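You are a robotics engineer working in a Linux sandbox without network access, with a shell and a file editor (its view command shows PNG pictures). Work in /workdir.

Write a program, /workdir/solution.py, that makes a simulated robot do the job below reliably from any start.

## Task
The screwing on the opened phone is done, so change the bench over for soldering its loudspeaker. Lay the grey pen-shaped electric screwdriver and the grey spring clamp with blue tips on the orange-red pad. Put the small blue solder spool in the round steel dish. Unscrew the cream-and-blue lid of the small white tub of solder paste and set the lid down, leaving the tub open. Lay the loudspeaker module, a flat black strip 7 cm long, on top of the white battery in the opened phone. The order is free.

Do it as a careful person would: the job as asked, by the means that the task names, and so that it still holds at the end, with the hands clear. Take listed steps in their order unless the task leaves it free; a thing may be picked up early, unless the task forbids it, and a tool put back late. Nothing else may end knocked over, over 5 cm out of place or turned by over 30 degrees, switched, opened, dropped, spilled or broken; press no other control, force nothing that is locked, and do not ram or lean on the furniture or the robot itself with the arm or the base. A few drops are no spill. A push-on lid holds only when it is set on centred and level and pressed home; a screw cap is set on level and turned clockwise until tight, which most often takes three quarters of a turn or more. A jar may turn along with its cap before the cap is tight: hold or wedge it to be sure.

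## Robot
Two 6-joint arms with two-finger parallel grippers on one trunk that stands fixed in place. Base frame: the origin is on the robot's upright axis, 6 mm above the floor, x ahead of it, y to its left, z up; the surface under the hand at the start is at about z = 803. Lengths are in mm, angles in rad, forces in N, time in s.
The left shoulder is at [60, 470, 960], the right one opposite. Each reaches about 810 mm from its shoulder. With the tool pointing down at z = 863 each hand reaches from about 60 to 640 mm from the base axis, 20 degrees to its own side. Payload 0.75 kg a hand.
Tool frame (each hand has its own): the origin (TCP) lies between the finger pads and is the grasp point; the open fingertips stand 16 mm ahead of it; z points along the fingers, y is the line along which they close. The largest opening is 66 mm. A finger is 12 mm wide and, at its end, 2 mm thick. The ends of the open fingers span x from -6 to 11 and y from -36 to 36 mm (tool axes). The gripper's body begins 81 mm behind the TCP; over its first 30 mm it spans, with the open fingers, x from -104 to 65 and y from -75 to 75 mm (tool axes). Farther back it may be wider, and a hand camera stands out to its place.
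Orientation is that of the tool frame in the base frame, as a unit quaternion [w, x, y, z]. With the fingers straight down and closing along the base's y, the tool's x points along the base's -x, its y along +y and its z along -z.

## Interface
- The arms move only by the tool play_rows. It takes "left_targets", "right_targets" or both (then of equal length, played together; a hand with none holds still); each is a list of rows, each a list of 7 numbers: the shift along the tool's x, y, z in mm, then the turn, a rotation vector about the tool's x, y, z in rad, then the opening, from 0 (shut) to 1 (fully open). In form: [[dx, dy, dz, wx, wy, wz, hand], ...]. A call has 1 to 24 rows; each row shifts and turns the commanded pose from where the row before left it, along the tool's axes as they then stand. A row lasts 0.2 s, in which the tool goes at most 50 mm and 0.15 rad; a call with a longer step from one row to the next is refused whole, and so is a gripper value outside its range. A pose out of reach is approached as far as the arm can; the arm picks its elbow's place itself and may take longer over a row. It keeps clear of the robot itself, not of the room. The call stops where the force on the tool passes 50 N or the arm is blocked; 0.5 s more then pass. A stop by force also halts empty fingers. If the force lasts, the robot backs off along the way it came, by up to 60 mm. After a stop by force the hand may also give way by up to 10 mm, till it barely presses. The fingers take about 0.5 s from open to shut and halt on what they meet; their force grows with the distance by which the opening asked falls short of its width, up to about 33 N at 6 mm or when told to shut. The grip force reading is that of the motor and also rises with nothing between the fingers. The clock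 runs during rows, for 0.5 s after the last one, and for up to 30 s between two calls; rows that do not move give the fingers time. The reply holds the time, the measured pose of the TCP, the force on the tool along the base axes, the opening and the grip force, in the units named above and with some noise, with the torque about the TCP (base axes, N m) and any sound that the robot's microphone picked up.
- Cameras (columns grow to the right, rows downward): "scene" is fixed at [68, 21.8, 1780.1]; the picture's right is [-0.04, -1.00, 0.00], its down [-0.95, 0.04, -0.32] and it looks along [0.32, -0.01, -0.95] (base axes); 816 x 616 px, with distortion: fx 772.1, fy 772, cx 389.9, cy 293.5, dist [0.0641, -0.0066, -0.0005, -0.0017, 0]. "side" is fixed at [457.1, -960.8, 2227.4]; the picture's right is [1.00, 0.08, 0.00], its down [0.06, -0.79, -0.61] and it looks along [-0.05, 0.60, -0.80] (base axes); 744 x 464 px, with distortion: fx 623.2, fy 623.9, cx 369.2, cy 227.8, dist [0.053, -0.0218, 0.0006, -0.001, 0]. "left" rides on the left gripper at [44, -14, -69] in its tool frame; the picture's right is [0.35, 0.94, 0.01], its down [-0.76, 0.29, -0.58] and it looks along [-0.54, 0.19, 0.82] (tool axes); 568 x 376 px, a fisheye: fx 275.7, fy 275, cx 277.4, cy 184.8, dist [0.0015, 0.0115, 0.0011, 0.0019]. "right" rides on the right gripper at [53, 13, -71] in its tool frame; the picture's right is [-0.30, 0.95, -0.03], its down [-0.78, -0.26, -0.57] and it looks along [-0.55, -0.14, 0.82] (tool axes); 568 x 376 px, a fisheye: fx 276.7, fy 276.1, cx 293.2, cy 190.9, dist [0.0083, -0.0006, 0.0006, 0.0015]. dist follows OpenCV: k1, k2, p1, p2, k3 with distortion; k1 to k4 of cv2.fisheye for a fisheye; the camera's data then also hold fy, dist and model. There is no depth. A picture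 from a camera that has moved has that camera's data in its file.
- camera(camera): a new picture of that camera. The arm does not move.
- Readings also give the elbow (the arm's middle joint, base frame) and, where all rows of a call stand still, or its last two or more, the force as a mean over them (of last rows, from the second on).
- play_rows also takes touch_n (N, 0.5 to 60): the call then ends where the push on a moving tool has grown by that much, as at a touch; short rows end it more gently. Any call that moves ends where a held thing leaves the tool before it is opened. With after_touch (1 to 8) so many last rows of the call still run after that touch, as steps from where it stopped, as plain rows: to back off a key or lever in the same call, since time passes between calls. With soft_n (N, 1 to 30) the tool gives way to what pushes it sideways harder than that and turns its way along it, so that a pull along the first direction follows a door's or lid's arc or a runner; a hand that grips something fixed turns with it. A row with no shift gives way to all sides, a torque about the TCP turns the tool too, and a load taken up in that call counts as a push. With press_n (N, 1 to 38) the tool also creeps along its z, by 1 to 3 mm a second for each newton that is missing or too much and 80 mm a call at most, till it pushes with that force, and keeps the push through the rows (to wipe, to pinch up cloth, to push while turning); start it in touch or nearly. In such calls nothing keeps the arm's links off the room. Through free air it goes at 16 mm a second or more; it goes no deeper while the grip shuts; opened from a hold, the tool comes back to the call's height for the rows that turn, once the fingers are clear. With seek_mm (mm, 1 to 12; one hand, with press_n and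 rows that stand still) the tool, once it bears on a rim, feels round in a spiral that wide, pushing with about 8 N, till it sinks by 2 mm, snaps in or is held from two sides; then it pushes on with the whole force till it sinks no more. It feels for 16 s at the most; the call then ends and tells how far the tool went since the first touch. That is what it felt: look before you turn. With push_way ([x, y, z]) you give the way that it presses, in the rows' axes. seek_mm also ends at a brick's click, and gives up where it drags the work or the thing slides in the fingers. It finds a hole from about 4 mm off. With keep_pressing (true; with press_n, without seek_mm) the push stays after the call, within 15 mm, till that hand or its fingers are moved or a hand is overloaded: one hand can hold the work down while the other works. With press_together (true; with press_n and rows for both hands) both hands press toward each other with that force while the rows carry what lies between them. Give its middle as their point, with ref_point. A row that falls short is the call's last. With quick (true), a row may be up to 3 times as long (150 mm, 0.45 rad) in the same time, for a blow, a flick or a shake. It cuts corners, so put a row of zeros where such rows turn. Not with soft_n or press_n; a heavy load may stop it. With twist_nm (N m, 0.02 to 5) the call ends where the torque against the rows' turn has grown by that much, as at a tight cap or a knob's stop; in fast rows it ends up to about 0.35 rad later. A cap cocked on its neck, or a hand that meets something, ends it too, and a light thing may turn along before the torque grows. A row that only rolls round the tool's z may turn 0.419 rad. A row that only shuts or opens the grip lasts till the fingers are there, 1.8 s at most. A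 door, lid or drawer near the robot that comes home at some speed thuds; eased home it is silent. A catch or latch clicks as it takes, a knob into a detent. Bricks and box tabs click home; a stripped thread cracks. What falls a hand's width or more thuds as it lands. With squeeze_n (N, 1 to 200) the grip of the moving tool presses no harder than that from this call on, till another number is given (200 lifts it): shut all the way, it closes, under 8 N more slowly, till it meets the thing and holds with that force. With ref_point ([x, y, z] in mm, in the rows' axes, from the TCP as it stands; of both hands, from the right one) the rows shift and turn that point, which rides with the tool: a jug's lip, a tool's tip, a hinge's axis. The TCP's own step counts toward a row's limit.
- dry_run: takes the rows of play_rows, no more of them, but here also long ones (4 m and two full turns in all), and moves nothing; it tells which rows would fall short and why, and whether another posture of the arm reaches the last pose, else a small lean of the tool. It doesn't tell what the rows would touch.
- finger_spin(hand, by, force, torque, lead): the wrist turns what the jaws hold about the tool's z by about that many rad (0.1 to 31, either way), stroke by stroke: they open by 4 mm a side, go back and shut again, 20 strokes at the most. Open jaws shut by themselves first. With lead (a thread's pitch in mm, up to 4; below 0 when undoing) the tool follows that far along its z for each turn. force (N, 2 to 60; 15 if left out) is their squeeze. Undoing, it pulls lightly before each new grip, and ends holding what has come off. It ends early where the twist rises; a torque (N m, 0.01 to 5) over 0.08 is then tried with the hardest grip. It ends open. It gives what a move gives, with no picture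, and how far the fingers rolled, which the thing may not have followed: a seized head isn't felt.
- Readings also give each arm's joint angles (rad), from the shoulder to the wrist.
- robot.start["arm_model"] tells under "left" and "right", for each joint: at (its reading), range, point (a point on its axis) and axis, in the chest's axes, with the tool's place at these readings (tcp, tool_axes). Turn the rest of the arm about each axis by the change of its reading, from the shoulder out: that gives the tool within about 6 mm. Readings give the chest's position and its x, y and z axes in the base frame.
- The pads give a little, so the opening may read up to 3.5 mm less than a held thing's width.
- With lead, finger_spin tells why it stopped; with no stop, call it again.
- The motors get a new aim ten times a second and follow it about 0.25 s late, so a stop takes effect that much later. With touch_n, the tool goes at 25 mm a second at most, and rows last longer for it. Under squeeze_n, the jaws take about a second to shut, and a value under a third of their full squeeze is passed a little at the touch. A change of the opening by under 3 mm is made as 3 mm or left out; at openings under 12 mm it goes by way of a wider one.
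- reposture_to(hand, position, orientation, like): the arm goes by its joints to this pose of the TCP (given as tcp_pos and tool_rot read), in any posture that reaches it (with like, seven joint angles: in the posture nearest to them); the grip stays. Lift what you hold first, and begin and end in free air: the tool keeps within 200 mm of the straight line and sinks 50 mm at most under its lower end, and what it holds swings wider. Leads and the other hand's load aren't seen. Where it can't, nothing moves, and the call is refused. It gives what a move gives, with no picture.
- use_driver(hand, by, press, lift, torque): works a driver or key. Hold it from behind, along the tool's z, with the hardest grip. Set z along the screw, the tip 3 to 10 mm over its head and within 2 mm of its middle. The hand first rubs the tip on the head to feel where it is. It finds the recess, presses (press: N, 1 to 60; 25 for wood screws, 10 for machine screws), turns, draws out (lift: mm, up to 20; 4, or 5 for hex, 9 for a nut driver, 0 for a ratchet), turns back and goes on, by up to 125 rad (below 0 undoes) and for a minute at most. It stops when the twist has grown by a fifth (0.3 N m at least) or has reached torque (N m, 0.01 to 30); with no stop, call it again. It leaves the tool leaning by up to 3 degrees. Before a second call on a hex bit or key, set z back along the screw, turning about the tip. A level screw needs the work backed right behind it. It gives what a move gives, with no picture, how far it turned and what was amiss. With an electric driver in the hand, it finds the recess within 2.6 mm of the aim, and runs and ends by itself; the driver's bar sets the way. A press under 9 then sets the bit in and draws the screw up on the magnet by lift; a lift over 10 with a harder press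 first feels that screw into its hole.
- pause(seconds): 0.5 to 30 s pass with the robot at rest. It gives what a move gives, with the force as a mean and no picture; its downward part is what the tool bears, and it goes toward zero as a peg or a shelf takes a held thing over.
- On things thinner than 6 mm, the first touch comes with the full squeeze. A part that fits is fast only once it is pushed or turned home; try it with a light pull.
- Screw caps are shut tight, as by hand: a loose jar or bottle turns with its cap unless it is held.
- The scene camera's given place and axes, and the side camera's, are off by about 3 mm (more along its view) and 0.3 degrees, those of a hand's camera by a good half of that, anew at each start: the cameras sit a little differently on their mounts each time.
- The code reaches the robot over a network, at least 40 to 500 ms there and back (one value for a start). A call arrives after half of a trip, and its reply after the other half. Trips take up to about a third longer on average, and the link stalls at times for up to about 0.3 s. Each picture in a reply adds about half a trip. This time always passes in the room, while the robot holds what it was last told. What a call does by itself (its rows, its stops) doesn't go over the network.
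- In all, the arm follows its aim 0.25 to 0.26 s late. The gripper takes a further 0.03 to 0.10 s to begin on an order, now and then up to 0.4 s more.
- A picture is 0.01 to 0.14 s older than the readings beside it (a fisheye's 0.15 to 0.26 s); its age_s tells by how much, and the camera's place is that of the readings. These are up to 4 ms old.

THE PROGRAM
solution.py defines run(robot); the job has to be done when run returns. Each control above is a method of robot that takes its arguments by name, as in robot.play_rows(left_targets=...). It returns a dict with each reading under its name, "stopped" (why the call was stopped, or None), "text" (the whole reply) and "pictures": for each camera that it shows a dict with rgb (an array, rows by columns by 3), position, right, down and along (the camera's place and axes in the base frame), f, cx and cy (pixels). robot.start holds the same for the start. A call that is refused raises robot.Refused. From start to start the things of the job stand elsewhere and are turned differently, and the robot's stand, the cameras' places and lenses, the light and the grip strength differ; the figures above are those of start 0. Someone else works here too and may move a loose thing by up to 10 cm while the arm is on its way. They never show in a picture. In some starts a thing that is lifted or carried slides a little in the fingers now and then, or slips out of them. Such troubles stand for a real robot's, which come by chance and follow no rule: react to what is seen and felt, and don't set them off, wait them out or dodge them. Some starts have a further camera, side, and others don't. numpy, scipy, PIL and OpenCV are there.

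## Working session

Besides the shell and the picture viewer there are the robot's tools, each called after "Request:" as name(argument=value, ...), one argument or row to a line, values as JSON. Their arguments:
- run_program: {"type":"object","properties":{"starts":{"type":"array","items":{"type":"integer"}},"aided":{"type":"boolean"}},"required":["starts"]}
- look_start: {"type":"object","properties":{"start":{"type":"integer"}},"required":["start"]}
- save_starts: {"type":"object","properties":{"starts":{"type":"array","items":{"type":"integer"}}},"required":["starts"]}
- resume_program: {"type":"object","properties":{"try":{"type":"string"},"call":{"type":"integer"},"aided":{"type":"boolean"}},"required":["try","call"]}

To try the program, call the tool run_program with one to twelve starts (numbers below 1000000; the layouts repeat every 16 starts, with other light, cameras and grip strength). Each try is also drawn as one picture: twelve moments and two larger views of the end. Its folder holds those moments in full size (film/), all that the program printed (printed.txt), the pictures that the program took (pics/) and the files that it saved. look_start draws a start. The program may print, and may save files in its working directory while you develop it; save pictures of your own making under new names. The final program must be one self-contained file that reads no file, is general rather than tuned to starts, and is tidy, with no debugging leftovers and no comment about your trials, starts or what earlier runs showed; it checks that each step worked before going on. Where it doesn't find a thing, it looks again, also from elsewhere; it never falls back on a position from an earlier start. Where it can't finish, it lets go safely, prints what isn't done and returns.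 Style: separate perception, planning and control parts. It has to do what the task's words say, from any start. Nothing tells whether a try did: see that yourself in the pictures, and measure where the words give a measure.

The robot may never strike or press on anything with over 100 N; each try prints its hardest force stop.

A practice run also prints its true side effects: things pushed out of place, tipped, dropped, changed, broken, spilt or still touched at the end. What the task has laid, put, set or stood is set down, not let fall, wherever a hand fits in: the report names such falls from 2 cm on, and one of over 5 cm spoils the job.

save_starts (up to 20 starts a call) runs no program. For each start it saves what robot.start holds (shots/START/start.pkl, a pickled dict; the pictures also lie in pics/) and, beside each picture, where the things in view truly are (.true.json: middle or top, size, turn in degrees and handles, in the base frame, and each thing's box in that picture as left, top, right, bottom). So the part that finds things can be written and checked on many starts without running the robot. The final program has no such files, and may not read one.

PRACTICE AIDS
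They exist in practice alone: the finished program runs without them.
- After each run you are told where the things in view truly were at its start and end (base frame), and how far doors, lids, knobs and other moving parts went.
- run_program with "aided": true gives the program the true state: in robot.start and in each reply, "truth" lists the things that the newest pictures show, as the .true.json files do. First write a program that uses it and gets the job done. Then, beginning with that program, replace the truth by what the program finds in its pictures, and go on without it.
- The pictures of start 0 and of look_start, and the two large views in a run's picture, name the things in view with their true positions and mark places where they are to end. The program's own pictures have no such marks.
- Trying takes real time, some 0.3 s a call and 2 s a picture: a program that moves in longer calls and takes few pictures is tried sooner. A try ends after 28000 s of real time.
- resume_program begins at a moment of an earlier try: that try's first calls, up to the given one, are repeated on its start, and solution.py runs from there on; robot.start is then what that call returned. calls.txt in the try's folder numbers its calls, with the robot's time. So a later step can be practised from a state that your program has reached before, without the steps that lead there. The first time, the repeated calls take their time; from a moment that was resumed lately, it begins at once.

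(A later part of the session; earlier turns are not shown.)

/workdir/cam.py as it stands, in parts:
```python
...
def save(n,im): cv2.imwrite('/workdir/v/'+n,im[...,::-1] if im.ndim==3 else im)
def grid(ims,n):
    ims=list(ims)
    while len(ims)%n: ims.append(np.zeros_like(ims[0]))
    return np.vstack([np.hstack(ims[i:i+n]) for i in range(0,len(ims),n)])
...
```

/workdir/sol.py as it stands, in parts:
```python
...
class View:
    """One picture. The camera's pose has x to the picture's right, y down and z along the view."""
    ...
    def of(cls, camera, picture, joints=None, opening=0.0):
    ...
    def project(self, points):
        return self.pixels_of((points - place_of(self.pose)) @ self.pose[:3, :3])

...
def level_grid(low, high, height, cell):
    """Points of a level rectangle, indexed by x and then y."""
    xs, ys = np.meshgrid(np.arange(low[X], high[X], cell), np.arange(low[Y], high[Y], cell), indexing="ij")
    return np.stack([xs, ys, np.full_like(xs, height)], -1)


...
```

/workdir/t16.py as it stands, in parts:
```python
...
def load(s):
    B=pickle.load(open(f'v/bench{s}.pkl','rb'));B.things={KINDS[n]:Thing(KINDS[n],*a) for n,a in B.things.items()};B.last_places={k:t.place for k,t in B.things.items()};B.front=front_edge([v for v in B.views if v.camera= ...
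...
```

View /workdir/v/p.jpg

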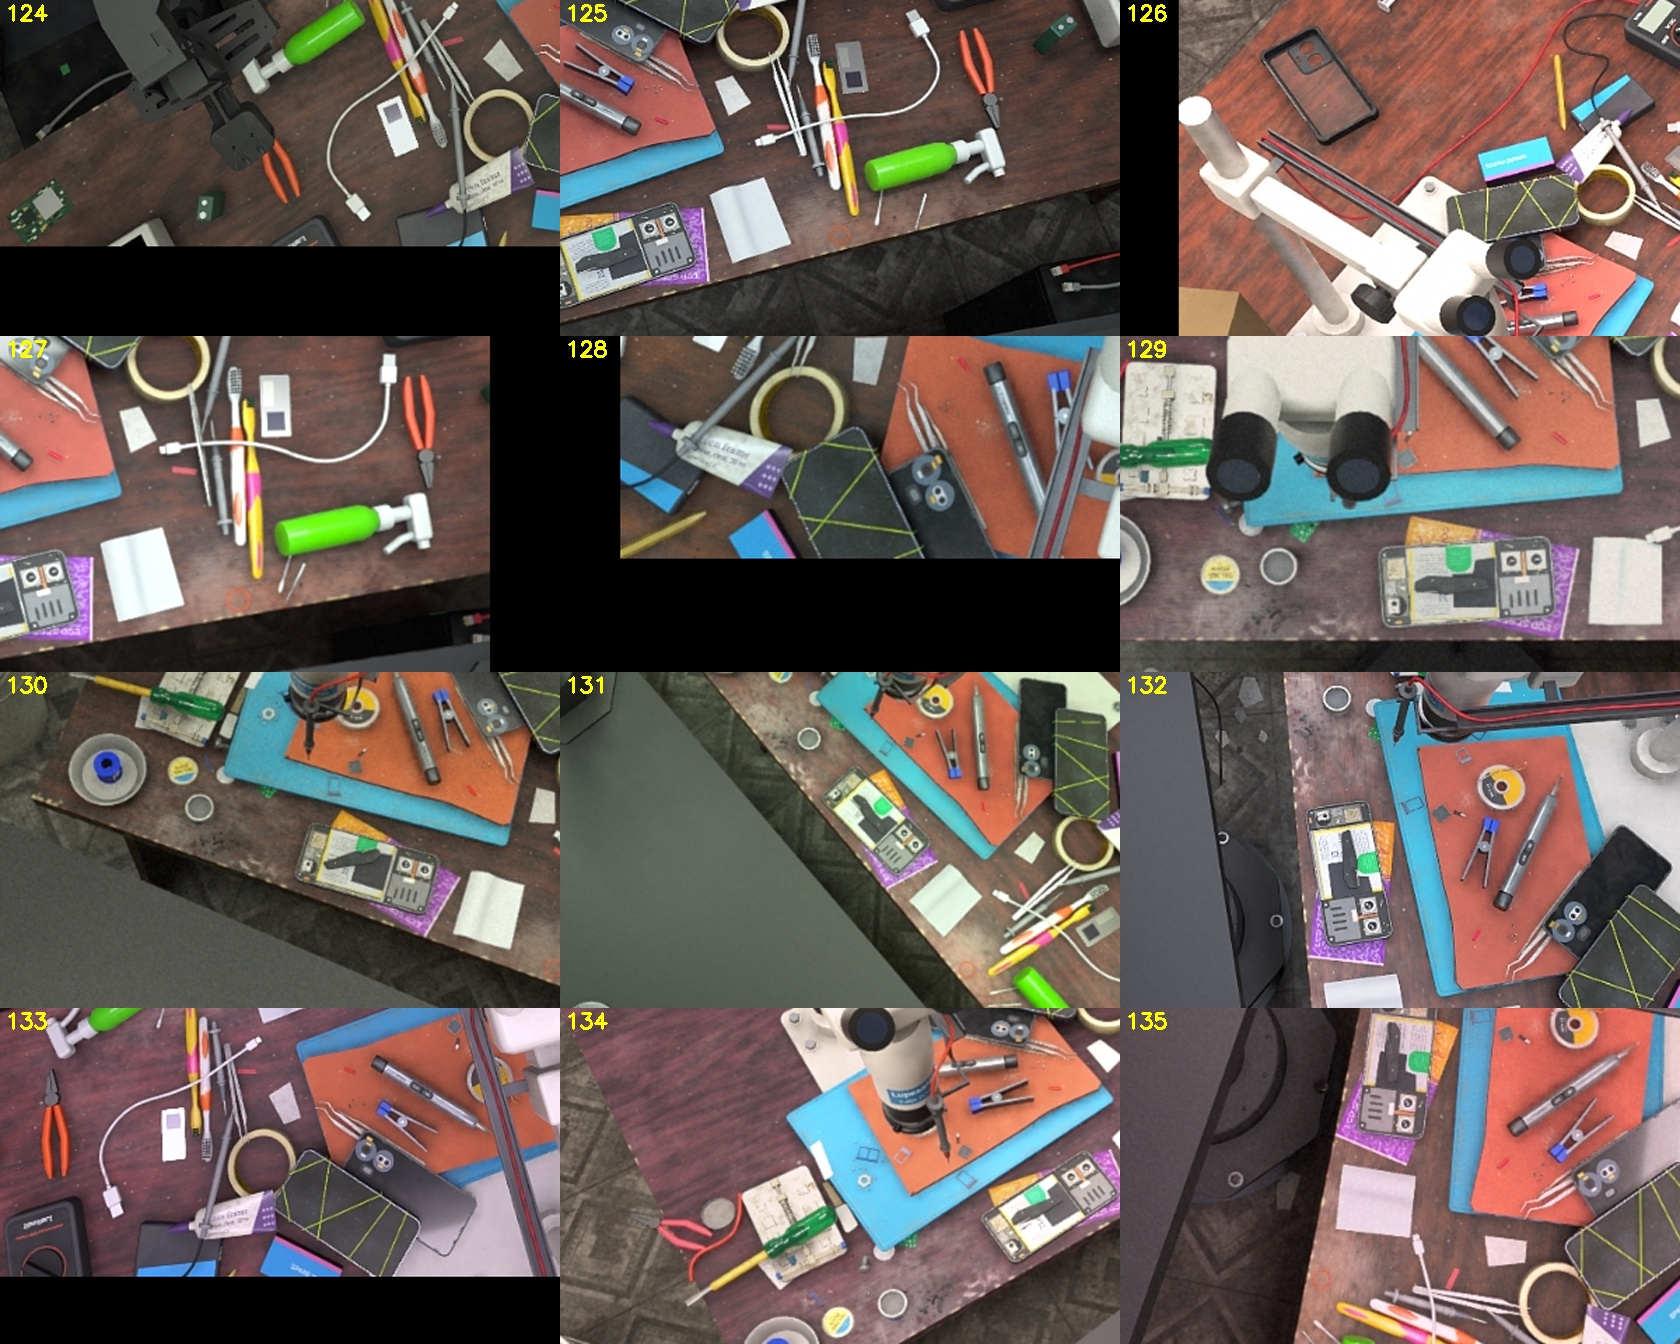

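```bash
cd /workdir && cat runs/045_start124/pics/000_scene.json | head -c 600; ls runs/045_start124 runs/045_start124/pics | tail -12; cat > ends.py <<'E'
import sys,glob,json,cv2,numpy as np,cam,sol
ims=[]
for d in sorted(glob.glob(f'runs/{sys.argv[1]}_start*')):
    f=sorted(glob.glob(d+'/pics/*_scene.png'))[-1]
    p=json.load(open(d+'/pics/000_scene.json'));p['rgb']=cv2.imread(f)[...,::-1].copy()
    v=sol.View.of('scene',p)
    g=sol.level_grid(np.array([220,-260]),np.array([660,460]),775,1.3)[::-1,::-1]
    px=v.project(g).astype(np.float32)
    c=cv2.remap(p['rgb'],px[...,0].copy(),px[...,1].copy(),cv2.INTER_CUBIC)
    cv2.putText(c,d.split('start')[1],(5,20),0,.7,(255,255,0),2);ims.append(c)
cam.save('p.jpg',cam.grid(ims,3))
E
python3 ends.py 045
```

```text
{"position": [500.4, -203.4, 2168.6], "right": [0.5958, 0.8031, 0.0], "down": [0.7816, -0.5799, -0.23], "along": [-0.1847, 0.137, -0.9732], "f": 757.4, "cx": 398.8, "cy": 305.8, "fy": 758.2, "dist": [0.0233, -0.0182, -0.0016, 0.0004, 0], "model": "radial", "age_s": 0.087}186_left.json
186_left.png
206_left.json
206_left.png
210_left.json
210_left.png
223_left.json
223_left.png
229_left.json
229_left.png
233_scene.json
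233_scene.png
```

View /workdir/v/p.jpg

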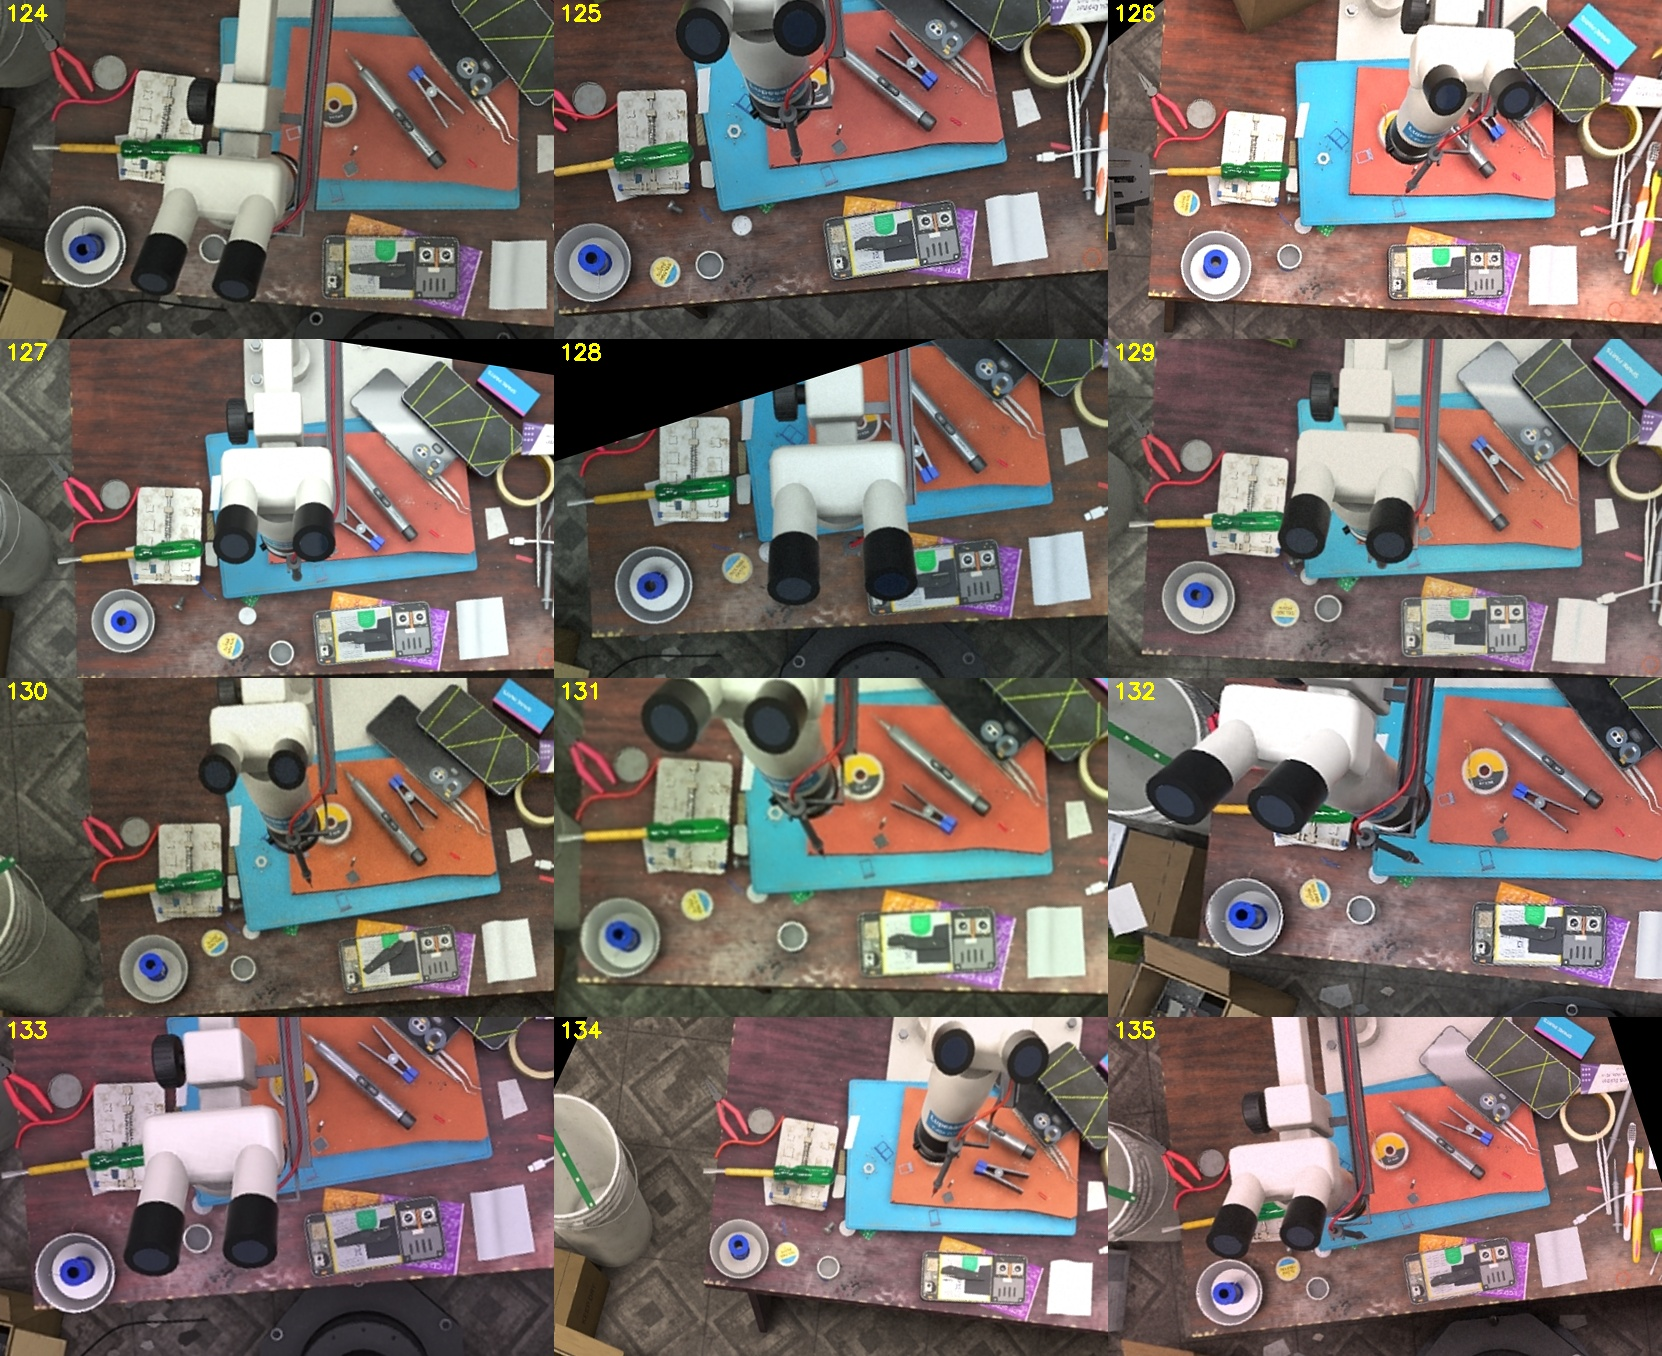

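```bash
cd /workdir && cat > hands.py <<'E'
import sys,glob,cv2,cam
ims=[]
for r in sys.argv[1:]:
    for f in sorted(glob.glob(f'runs/{r}/pics/*_left.png'))[-5:-2]:
        c=cv2.imread(f)[...,::-1].copy();c=cv2.resize(c,(500,331));cv2.putText(c,r.split('start')[1]+' '+f[-12:-9],(5,20),0,.7,(255,255,0),2);ims.append(c)
cam.save('p.jpg',cam.grid(ims,3))
E
python3 hands.py 045_start124 045_start128 045_start133
```

```text
(no output)
```

View /workdir/v/p.jpg

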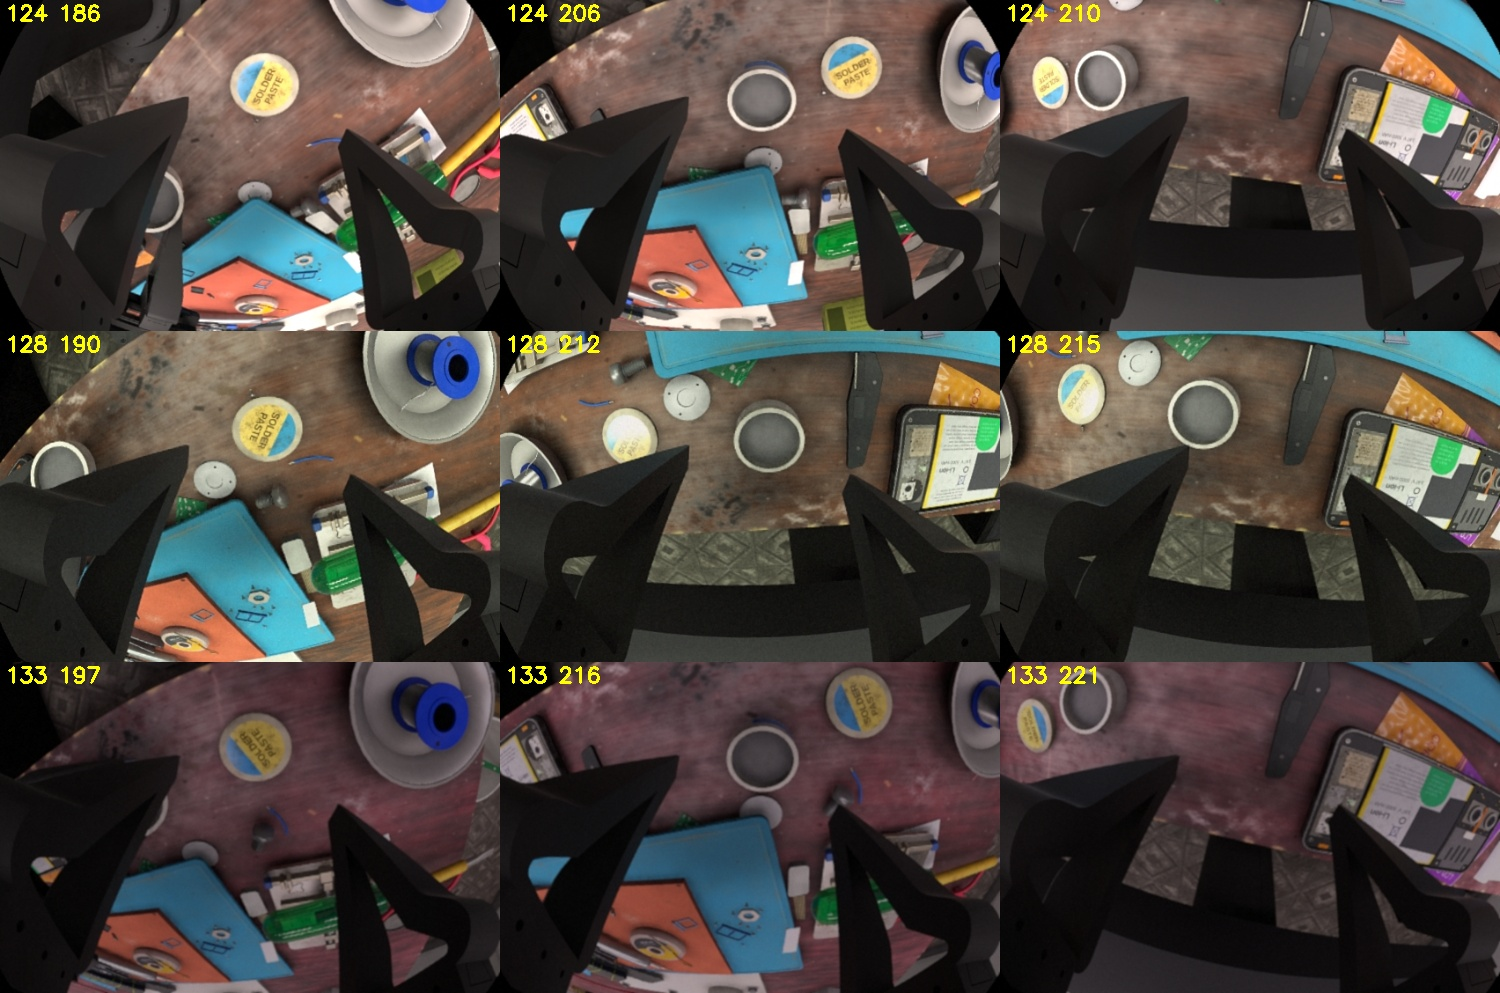

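```bash
cd /workdir && cmp solution.py runs/045_start124/solution.py && echo same; diff -rq src src_045
```

```text
same
```

Request:
run_program(
  starts=[136,137,138,139,140,141,142,143,144,145,146,147],
)

```text
start 136: the program ran to its end; ended at 553 s after 182 calls; force stops 0; side effects: none; picture: runs/046_start136/film.png
truly, at the start (base frame, mm): electric screwdriver middle [336.0, -86.0, 804.0], turned -84.0 degrees; heat pad middle [469.0, -18.0, 810.0], turned -92.0 degrees; solder spool middle [273.0, 141.0, 809.0], turned 73.0 degrees; parts dish top [293.0, 355.0, 797.0], turned -92.0 degrees; solder paste tub middle [295.0, 211.0, 803.0], turned -81.0 degrees; loudspeaker module middle [309.0, 92.0, 796.0], turned -2.0 degrees; phone battery middle [278.0, 0.0, 802.0], turned -88.0 degrees; spring clamp middle [262.0, -223.0, 801.0], turned -6.0 degrees; red test probe middle [337.0, 86.0, 1013.0], turned 93.0 degrees; tighten button middle [336.0, -83.0, 814.0], slid to -0.0 (shut 0.0, open 1.0); loosen button middle [338.0, -99.0, 813.0], slid to -0.0 (shut 0.0, open 1.0); heat-shrink sleeve middle [411.0, -104.0, 815.0], turned -131.0 degrees; screwdriver bit middle [327.0, -3.0, 805.0], turned to 0.0 degrees (shut 0.0, open 360.0); padded envelope middle [283.0, -32.0, 795.0], turned -103.0 degrees; opened phone middle [279.0, -13.0, 802.0], turned -88.0 degrees; microscope head middle [381.0, 93.0, 1138.0], slid to -0.0 (shut -21.0, open 21.0)
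truly, at the end (base frame, mm): electric screwdriver middle [466.0, -9.0, 820.0], turned -141.0 degrees; heat pad middle [469.0, -18.0, 810.0], turned -92.0 degrees; solder spool middle [284.0, 348.0, 813.0], turned 105.0 degrees; parts dish top [292.0, 353.0, 797.0], turned -93.0 degrees; solder paste tub middle [296.0, 210.0, 803.0], turned -82.0 degrees; loudspeaker module middle [279.0, -1.0, 806.0], turned 93.0 degrees; phone battery middle [277.0, 1.0, 802.0], turned -88.0 degrees; spring clamp middle [491.0, -40.0, 817.0], turned 40.0 degrees; spray trigger middle [257.0, -426.0, 806.0], turned to -0.0 degrees (shut 0.0, open 22.0); pliers arm middle [368.0, -484.0, 799.0], turned to 0.0 degrees (shut 0.0, open 28.0); orange pliers middle [363.0, -474.0, 798.0], turned -6.0 degrees; alcohol sprayer middle [274.0, -383.0, 811.0], turned 0.0 degrees; 9 V battery middle [386.0, -577.0, 819.0], turned -118.0 degrees; parts dish middle [292.0, 353.0, 805.0], turned -93.0 degrees; long driver bit middle [239.0, -326.0, 796.0], turned -38.0 degrees; cotton bud middle [260.0, -316.0, 796.0], turned -29.0 degrees
truly, parts that move: tighten button slides from 0 (shut) to 1 (open) mm: -0 at the start, -0 to -0 on the way, -0 at the end; loosen button slides from 0 (shut) to 1 (open) mm: -0 at the start, -0 to -0 on the way, -0 at the end; screwdriver bit turns from 0 (shut) to 360 (open) degrees: 0 at the start, 0 to 0 on the way, -0 at the end; microscope head slides from -21 (shut) to 21 (open) mm: -0 at the start, -0 to -0 on the way, -0 at the end; spray trigger turns from 0 (shut) to 22 (open) degrees: -0 at the start, -0 to -0 on the way, -0 at the end; pliers arm turns from 0 (shut) to 28 (open) degrees: 0 at the start, 0 to 0 on the way, 0 at the end; sprung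 jaw slides from 0 (shut) to 16 (open) mm: -0 at the start, -0 to -0 on the way, -0 at the end; clamp arm turns from 0 (shut) to 26 (open) degrees: -0 at the start, -0 to -0 on the way, -0 at the end
The bench is changed over.

start 137: the program ran to its end; ended at 685 s after 232 calls; force stops 0; side effects: none; picture: runs/046_start137/film.png
truly, at the start (base frame, mm): electric screwdriver middle [430.0, -87.0, 737.0], turned -76.0 degrees; heat pad middle [542.0, -8.0, 742.0], turned -84.0 degrees; solder spool middle [344.0, 109.0, 741.0], turned 122.0 degrees; parts dish top [348.0, 295.0, 730.0], turned -88.0 degrees; solder paste tub middle [363.0, 181.0, 736.0], turned -91.0 degrees; loudspeaker module middle [382.0, 72.0, 730.0], turned 6.0 degrees; phone battery middle [367.0, -15.0, 735.0], turned -80.0 degrees; spring clamp middle [380.0, -226.0, 733.0], turned 4.0 degrees; red test probe middle [409.0, 69.0, 928.0], turned 96.0 degrees; microscope head middle [448.0, 82.0, 1043.0], slid to -0.0 (shut -19.0, open 19.0); focus knob middle [519.0, 126.0, 1043.0], turned to -0.0 degrees (shut -150.0, open 150.0); flat screwdriver middle [441.0, 290.0, 752.0], turned -80.0 degrees; tub lid middle [363.0, 181.0, 746.0], turned -91.0 degrees; sprung jaw middle [446.0, 246.0, 740.0], slid to -0.0 (shut 0.0, open 14.0); parts dish middle [348.0, 295.0, 738.0], turned -88.0 degrees; hex bolt middle [428.0, 187.0, 734.0], turned -76.0 degrees
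truly, at the end (base frame, mm): electric screwdriver middle [534.0, -17.0, 752.0], turned -131.0 degrees; heat pad middle [542.0, -7.0, 742.0], turned -84.0 degrees; solder spool middle [344.0, 285.0, 745.0], turned 146.0 degrees; parts dish top [349.0, 293.0, 730.0], turned -87.0 degrees; solder paste tub middle [363.0, 180.0, 736.0], turned -91.0 degrees; loudspeaker module middle [364.0, -15.0, 739.0], turned 69.0 degrees; phone battery middle [369.0, -16.0, 735.0], turned -80.0 degrees; spring clamp middle [567.0, -35.0, 748.0], turned -121.0 degrees; spray trigger middle [402.0, -405.0, 739.0], turned to -0.0 degrees (shut 0.0, open 22.0); alcohol sprayer middle [411.0, -364.0, 743.0], turned 8.0 degrees; parts dish middle [349.0, 293.0, 738.0], turned -87.0 degrees; long driver bit middle [372.0, -316.0, 730.0], turned -30.0 degrees; cotton bud middle [390.0, -305.0, 730.0], turned -21.0 degrees; 9 V battery middle [524.0, -516.0, 751.0], turned -119.0 degrees; pliers arm middle [510.0, -443.0, 732.0], turned to -0.0 degrees (shut 0.0, open 28.0); orange pliers middle [504.0, -435.0, 731.0], turned 2.0 degrees
truly, parts that move: microscope head slides from -19 (shut) to 19 (open) mm: -0 at the start, -0 to -0 on the way, -0 at the end; focus knob turns from -150 (shut) to 150 (open) degrees: -0 at the start, -0 to -0 on the way, -0 at the end; sprung jaw slides from 0 (shut) to 14 (open) mm: -0 at the start, -0 to -0 on the way, -0 at the end; tighten button slides from 0 (shut) to 1 (open) mm: -0 at the start, -0 to -0 on the way, -0 at the end; loosen button slides from 0 (shut) to 1 (open) mm: -0 at the start, -0 to -0 on the way, -0 at the end; screwdriver bit turns from 0 (shut) to 360 (open) degrees: -0 at the start, -0 to -0 on the way, 0 at the end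; spray trigger turns from 0 (shut) to 22 (open) degrees: -0 at the start, -0 to -0 on the way, -0 at the end; pliers arm turns from 0 (shut) to 28 (open) degrees: -0 at the start, -0 to -0 on the way, -0 at the end
Trying to lay the screwdriver on the pad: stopped in row 11 (right hand): the held thing left the tool; the commanded pose is now the measured one.
Trying to lay the clamp on the pad: stopped in row 8 (right hand): the held thing left the tool; the commanded pose is now the measured one.
Trying to lay the clamp on the pad: stopped in row 6 (right hand): the held thing left the tool; the commanded pose is now the measured one.
The bench is changed over.

start 138: the program ran to its end; ended at 588 s after 192 calls; force stops 0; side effects: solder spool tipped; picture: runs/046_start138/film.png
truly, at the start (base frame, mm): electric screwdriver middle [394.0, -99.0, 814.0], turned -81.0 degrees; heat pad middle [526.0, -21.0, 820.0], turned -88.0 degrees; solder spool middle [316.0, 209.0, 818.0], turned -118.0 degrees; parts dish top [322.0, 319.0, 806.0], turned -102.0 degrees; solder paste tub middle [337.0, 145.0, 813.0], turned -100.0 degrees; loudspeaker module middle [356.0, 81.0, 806.0], turned 2.0 degrees; phone battery middle [331.0, -13.0, 812.0], turned -84.0 degrees; spring clamp middle [328.0, -241.0, 811.0], turned -3.0 degrees; red test probe middle [385.0, 77.0, 1027.0], turned 106.0 degrees; tighten button middle [394.0, -95.0, 824.0], slid to -0.0 (shut 0.0, open 1.0); loosen button middle [397.0, -112.0, 824.0], slid to -0.0 (shut 0.0, open 1.0); microscope head middle [429.0, 87.0, 1155.0], slid to -0.0 (shut -21.0, open 21.0); opened phone middle [332.0, -26.0, 812.0], turned -84.0 degrees; padded envelope middle [337.0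, -46.0, 805.0], turned -99.0 degrees; screwdriver bit middle [380.0, -14.0, 815.0], turned to 0.0 degrees (shut 0.0, open 360.0); focus knob middle [512.0, 130.0, 1155.0], turned to -0.0 degrees (shut -150.0, open 150.0)
truly, at the end (base frame, mm): electric screwdriver middle [522.0, -28.0, 831.0], turned -130.0 degrees; heat pad middle [527.0, -20.0, 820.0], turned -88.0 degrees; solder spool middle [334.0, 314.0, 827.0], turned 173.0 degrees; parts dish top [323.0, 319.0, 806.0], turned -102.0 degrees; solder paste tub middle [330.0, 145.0, 813.0], turned -100.0 degrees; loudspeaker module middle [331.0, -13.0, 816.0], turned 89.0 degrees; phone battery middle [333.0, -14.0, 812.0], turned -84.0 degrees; spring clamp middle [562.0, -50.0, 827.0], turned -131.0 degrees; spray trigger middle [335.0, -449.0, 816.0], turned to -0.0 degrees (shut 0.0, open 22.0); alcohol sprayer middle [349.0, -404.0, 821.0], turned 4.0 degrees; long driver bit middle [310.0, -348.0, 806.0], turned -35.0 degrees; cotton bud middle [331.0, -337.0, 806.0], turned -26.0 degrees; pliers arm middle [452.0, -501.0, 809.0], turned to -0.0 degrees (shut 0.0, open 28.0); orange pliers middle [446.0, -491.0, 808.0], turned -3.0 degrees; parts dish middle [323.0, 319.0, 815.0], turned -102.0 degrees; 9 V battery middle [482.0, -596.0, 830.0], turned -78.0 degrees
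truly, parts that move: tighten button slides from 0 (shut) to 1 (open) mm: -0 at the start, -0 to -0 on the way, -0 at the end; loosen button slides from 0 (shut) to 1 (open) mm: -0 at the start, -0 to -0 on the way, -0 at the end; microscope head slides from -21 (shut) to 21 (open) mm: -0 at the start, -0 to -0 on the way, -0 at the end; screwdriver bit turns from 0 (shut) to 360 (open) degrees: 0 at the start, 0 to 0 on the way, 0 at the end; focus knob turns from -150 (shut) to 150 (open) degrees: -0 at the start, -0 to -0 on the way, -0 at the end; spray trigger turns from 0 (shut) to 22 (open) degrees: -0 at the start, -0 to -0 on the way, -0 at the end; pliers arm turns from 0 (shut) to 28 (open) degrees: -0 at the start, -0 to -0 on the way, -0 at the end; sprung jaw slides from 0 (shut) to 16 (open) mm: -0 at the start, -0 to -0 on the way, -0 at the end
Trying to put the solder spool in the dish: stopped in row 13 (left hand): the held thing left the tool; the commanded pose is now the measured one.
Trying to lay the screwdriver on the pad: stopped in row 18 (right hand): the held thing left the tool; the commanded pose is now the measured one.
The bench is changed over.

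start 139: the program ran to its end; ended at 681 s after 209 calls; force stops 0; side effects: none; picture: runs/046_start139/film.png
truly, at the start (base frame, mm): electric screwdriver middle [431.0, -121.0, 726.0], turned -82.0 degrees; heat pad middle [550.0, -54.0, 732.0], turned -89.0 degrees; solder spool middle [358.0, 78.0, 731.0], turned 5.0 degrees; parts dish top [370.0, 249.0, 720.0], turned -101.0 degrees; solder paste tub middle [374.0, 150.0, 726.0], turned -89.0 degrees; loudspeaker module middle [399.0, 40.0, 720.0], turned 1.0 degrees; phone battery middle [376.0, -43.0, 725.0], turned -85.0 degrees; spring clamp middle [369.0, -248.0, 724.0], turned -4.0 degrees; microscope head middle [465.0, 44.0, 1031.0], slid to -0.0 (shut -19.0, open 19.0); red test probe middle [426.0, 35.0, 917.0], turned 112.0 degrees; loosen button middle [433.0, -133.0, 735.0], slid to -0.0 (shut 0.0, open 1.0); tighten button middle [431.0, -118.0, 735.0], slid to -0.0 (shut 0.0, open 1.0); lint-free wipe middle [382.0, -197.0, 720.0], its own corners [[342.0, -169.0, 718.0], [348.0, -232.0, 718.0], [423.0, -224.0, 718.0], [417.0, -165.0, 718.0]], 100% lying open; focus knob middle [540.0, 81.0, 1031.0], turned to -0.0 degrees (shut -150.0, open 150.0); clamp arm middle [378.0, -258.0, 724.0], turned to -0.0 degrees (shut 0.0, open 26.0); small USB connector middle [423.0, -248.0, 721.0], turned 110.0 degrees
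truly, at the end (base frame, mm): electric screwdriver middle [550.0, -64.0, 741.0], turned -141.0 degrees; heat pad middle [550.0, -53.0, 732.0], turned -89.0 degrees; solder spool middle [366.0, 257.0, 735.0], turned 23.0 degrees; parts dish top [370.0, 249.0, 720.0], turned -101.0 degrees; solder paste tub middle [373.0, 149.0, 726.0], turned -90.0 degrees; loudspeaker module middle [377.0, -42.0, 728.0], turned -86.0 degrees; phone battery middle [374.0, -43.0, 725.0], turned -85.0 degrees; spring clamp middle [529.0, -28.0, 738.0], turned 18.0 degrees; spray trigger middle [371.0, -433.0, 727.0], turned to -0.0 degrees (shut 0.0, open 22.0); alcohol sprayer middle [384.0, -393.0, 731.0], turned 4.0 degrees; long driver bit middle [347.0, -381.0, 719.0], turned -62.0 degrees; cotton bud middle [363.0, -374.0, 720.0], turned -71.0 degrees; pliers arm middle [476.0, -482.0, 722.0], turned to 0.0 degrees (shut 0.0, open 28.0); orange pliers middle [471.0, -473.0, 721.0], turned -4.0 degrees; 9 V battery middle [506.0, -556.0, 741.0], turned -112.0 degrees; white cable middle [466.0, -365.0, 723.0]
truly, parts that move: microscope head slides from -19 (shut) to 19 (open) mm: -0 at the start, -0 to -0 on the way, -0 at the end; loosen button slides from 0 (shut) to 1 (open) mm: -0 at the start, -0 to -0 on the way, -0 at the end; tighten button slides from 0 (shut) to 1 (open) mm: -0 at the start, -0 to -0 on the way, -0 at the end; focus knob turns from -150 (shut) to 150 (open) degrees: -0 at the start, -0 to -0 on the way, -0 at the end; clamp arm turns from 0 (shut) to 26 (open) degrees: -0 at the start, -0 to -0 on the way, -0 at the end; spray trigger turns from 0 (shut) to 22 (open) degrees: -0 at the start, -0 to -0 on the way, -0 at the end; pliers arm turns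 from 0 (shut) to 28 (open) degrees: 0 at the start, 0 to 0 on the way, 0 at the end; sprung jaw slides from 0 (shut) to 14 (open) mm: -0 at the start, -0 to -0 on the way, -0 at the end
The bench is changed over.

start 140: the program ran to its end; ended at 7 s after 3 calls; force stops 0; side effects: none; picture: runs/046_start140/film.png
truly, at the start (base frame, mm): electric screwdriver middle [381.0, -138.0, 825.0], turned -87.0 degrees; heat pad middle [523.0, -75.0, 831.0], turned -95.0 degrees; solder spool middle [318.0, 86.0, 829.0], turned -99.0 degrees; parts dish top [354.0, 321.0, 817.0], turned -96.0 degrees; solder paste tub middle [353.0, 160.0, 824.0], turned -99.0 degrees; loudspeaker module middle [364.0, 48.0, 817.0], turned -5.0 degrees; phone battery middle [328.0, -44.0, 823.0], turned -91.0 degrees; spring clamp middle [313.0, -278.0, 821.0], turned -5.0 degrees; red test probe middle [393.0, 40.0, 1041.0], turned 91.0 degrees; tub lid middle [353.0, 160.0, 835.0], turned -99.0 degrees; plastic washer middle [404.0, 150.0, 817.0], turned -83.0 degrees; small circuit board middle [410.0, 103.0, 816.0], turned -24.0 degrees; hex bolt middle [440.0, 166.0, 821.0], turned -87.0 degrees; wire offcut middle [408.0, 217.0, 816.0], turned -129.0 degrees; microscope head middle [439.0, 45.0, 1171.0], slid to -0.0 (shut -21.0, open 21.0); plastic block middle [469.0, 165.0, 818.0], turned -95.0 degrees
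truly, at the end (base frame, mm): electric screwdriver middle [381.0, -138.0, 825.0], turned -87.0 degrees; heat pad middle [523.0, -75.0, 831.0], turned -95.0 degrees; solder spool middle [318.0, 86.0, 829.0], turned -99.0 degrees; parts dish top [354.0, 321.0, 817.0], turned -96.0 degrees; solder paste tub middle [353.0, 160.0, 824.0], turned -99.0 degrees; loudspeaker module middle [364.0, 48.0, 817.0], turned -5.0 degrees; phone battery middle [328.0, -44.0, 823.0], turned -91.0 degrees; spring clamp middle [313.0, -278.0, 821.0], turned -5.0 degrees; alcohol sprayer middle [300.0, -441.0, 832.0], turned -3.0 degrees; spray trigger middle [280.0, -485.0, 827.0], turned to -0.0 degrees (shut 0.0, open 22.0); long driver bit middle [267.0, -380.0, 817.0], turned -41.0 degrees; orange pliers middle [387.0, -540.0, 819.0], turned -9.0 degrees; cotton bud middle [289.0, -372.0, 817.0], turned -33.0 degrees; pliers arm middle [392.0, -552.0, 819.0], turned to -0.0 degrees (shut 0.0, open 28.0); white cable middle [415.0, -412.0, 820.0]; yellow toothbrush middle [376.0, -357.0, 821.0], turned -13.0 degrees
truly, parts that move: microscope head slides from -21 (shut) to 21 (open) mm: -0 at the start, -0 to -0 on the way, -0 at the end; tighten button slides from 0 (shut) to 1 (open) mm: -0 at the start, -0 to -0 on the way, -0 at the end; loosen button slides from 0 (shut) to 1 (open) mm: -0 at the start, -0 to -0 on the way, -0 at the end; screwdriver bit turns from 0 (shut) to 360 (open) degrees: -0 at the start, -0 to -0 on the way, -0 at the end; spray trigger turns from 0 (shut) to 22 (open) degrees: -0 at the start, -0 to -0 on the way, -0 at the end; pliers arm turns from 0 (shut) to 28 (open) degrees: -0 at the start, -0 to -0 on the way, -0 at the end
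Cannot go on: Trouble('the microscope was not found').
Not done: put the solder spool in the dish; lay the screwdriver on the pad; lay the clamp on the pad; open the tub and set its lid down; lay the loudspeaker on the battery.

start 141: the program ran to its end; ended at 632 s after 232 calls; force stops 0; side effects: none; picture: runs/046_start141/film.png
truly, at the start (base frame, mm): electric screwdriver middle [403.0, -48.0, 807.0], turned -78.0 degrees; heat pad middle [530.0, 36.0, 813.0], turned -85.0 degrees; solder spool middle [291.0, 174.0, 811.0], turned 11.0 degrees; parts dish top [311.0, 391.0, 799.0], turned -101.0 degrees; solder paste tub middle [304.0, 248.0, 806.0], turned -91.0 degrees; loudspeaker module middle [357.0, 129.0, 799.0], turned 5.0 degrees; phone battery middle [336.0, 33.0, 805.0], turned -81.0 degrees; spring clamp middle [344.0, -193.0, 803.0], turned 0.0 degrees; loosen button middle [407.0, -61.0, 816.0], slid to -0.0 (shut 0.0, open 1.0); tighten button middle [403.0, -45.0, 817.0], slid to -0.0 (shut 0.0, open 1.0); lint-free wipe middle [355.0, -135.0, 800.0], its own corners [[308.0, -107.0, 798.0], [319.0, -177.0, 798.0], [402.0, -163.0, 798.0], [392.0, -98.0, 798.0]], 100% lying open; microscope head middle [429.0, 137.0, 1145.0], slid to -0.0 (shut -21.0, open 21.0); padded envelope middle [344.0, 1.0, 798.0], turned -97.0 degrees; red test probe middle [386.0, 125.0, 1019.0], turned 106.0 degrees; opened phone middle [338.0, 20.0, 805.0], turned -81.0 degrees; screwdriver bit middle [385.0, 35.0, 808.0], turned to -0.0 degrees (shut 0.0, open 360.0)
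truly, at the end (base frame, mm): electric screwdriver middle [586.0, 115.0, 822.0], turned -106.0 degrees; heat pad middle [530.0, 36.0, 813.0], turned -85.0 degrees; solder spool middle [306.0, 399.0, 815.0], turned 30.0 degrees; parts dish top [311.0, 392.0, 799.0], turned -101.0 degrees; solder paste tub middle [305.0, 245.0, 806.0], turned -91.0 degrees; loudspeaker module middle [336.0, 33.0, 809.0], turned 98.0 degrees; phone battery middle [338.0, 32.0, 805.0], turned -81.0 degrees; spring clamp middle [564.0, 2.0, 819.0], turned -132.0 degrees; heat-shrink sleeve middle [482.0, -57.0, 819.0], turned -124.0 degrees; tweezers leg middle [561.0, -52.0, 817.0], turned to -0.0 degrees (shut 0.0, open 4.0); clamp arm middle [550.0, 1.0, 820.0], turned to -0.0 degrees (shut 0.0, open 26.0); tweezers leg middle [566.0, -33.0, 815.0], turned to -0.0 degrees (shut 0.0, open 2.0); bent tweezers middle [565.0, -56.0, 816.0], turned -135.0 degrees; fine tweezers middle [569.0, -34.0, 815.0], turned -129.0 degrees; stock tag middle [507.0, -150.0, 797.0], turned -85.0 degrees; small USB connector middle [444.0, -173.0, 801.0], turned 96.0 degrees
truly, parts that move: loosen button slides from 0 (shut) to 1 (open) mm: -0 at the start, -0 to -0 on the way, -0 at the end; tighten button slides from 0 (shut) to 1 (open) mm: -0 at the start, -0 to -0 on the way, -0 at the end; microscope head slides from -21 (shut) to 21 (open) mm: -0 at the start, -0 to -0 on the way, -0 at the end; screwdriver bit turns from 0 (shut) to 360 (open) degrees: -0 at the start, -0 to -0 on the way, -0 at the end; clamp arm turns from 0 (shut) to 26 (open) degrees: -0 at the start, -0 to -0 on the way, -0 at the end; spray trigger turns from 0 (shut) to 22 (open) degrees: -0 at the start, -0 to -0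 on the way, -0 at the end; pliers arm turns from 0 (shut) to 28 (open) degrees: 0 at the start, 0 to 0 on the way, 0 at the end; sprung jaw slides from 0 (shut) to 15 (open) mm: -0 at the start, -0 to -0 on the way, -0 at the end
The bench is changed over.

start 142: the program ran to its end; ended at 596 s after 211 calls; force stops 0; side effects: none; picture: runs/046_start142/film.png
truly, at the start (base frame, mm): electric screwdriver middle [362.0, -56.0, 744.0], turned -86.0 degrees; heat pad middle [488.0, 5.0, 749.0], turned -93.0 degrees; solder spool middle [319.0, 170.0, 748.0], turned 101.0 degrees; parts dish top [316.0, 324.0, 737.0], turned -78.0 degrees; solder paste tub middle [329.0, 224.0, 743.0], turned -81.0 degrees; loudspeaker module middle [341.0, 112.0, 736.0], turned -3.0 degrees; phone battery middle [310.0, 27.0, 742.0], turned -89.0 degrees; spring clamp middle [289.0, -181.0, 740.0], turned -8.0 degrees; red test probe middle [367.0, 105.0, 939.0], turned 97.0 degrees; focus knob middle [487.0, 144.0, 1056.0], turned to -0.0 degrees (shut -150.0, open 150.0); microscope head middle [408.0, 111.0, 1056.0], slid to -0.0 (shut -19.0, open 19.0); flat screwdriver middle [437.0, 322.0, 758.0], turned -90.0 degrees; hex bolt middle [407.0, 220.0, 740.0], turned -85.0 degrees; tub lid middle [329.0, 224.0, 753.0], turned -59.0 degrees; tighten button middle [362.0, -52.0, 753.0], slid to -0.0 (shut 0.0, open 1.0); loosen button middle [363.0, -68.0, 752.0], slid to -0.0 (shut 0.0, open 1.0)
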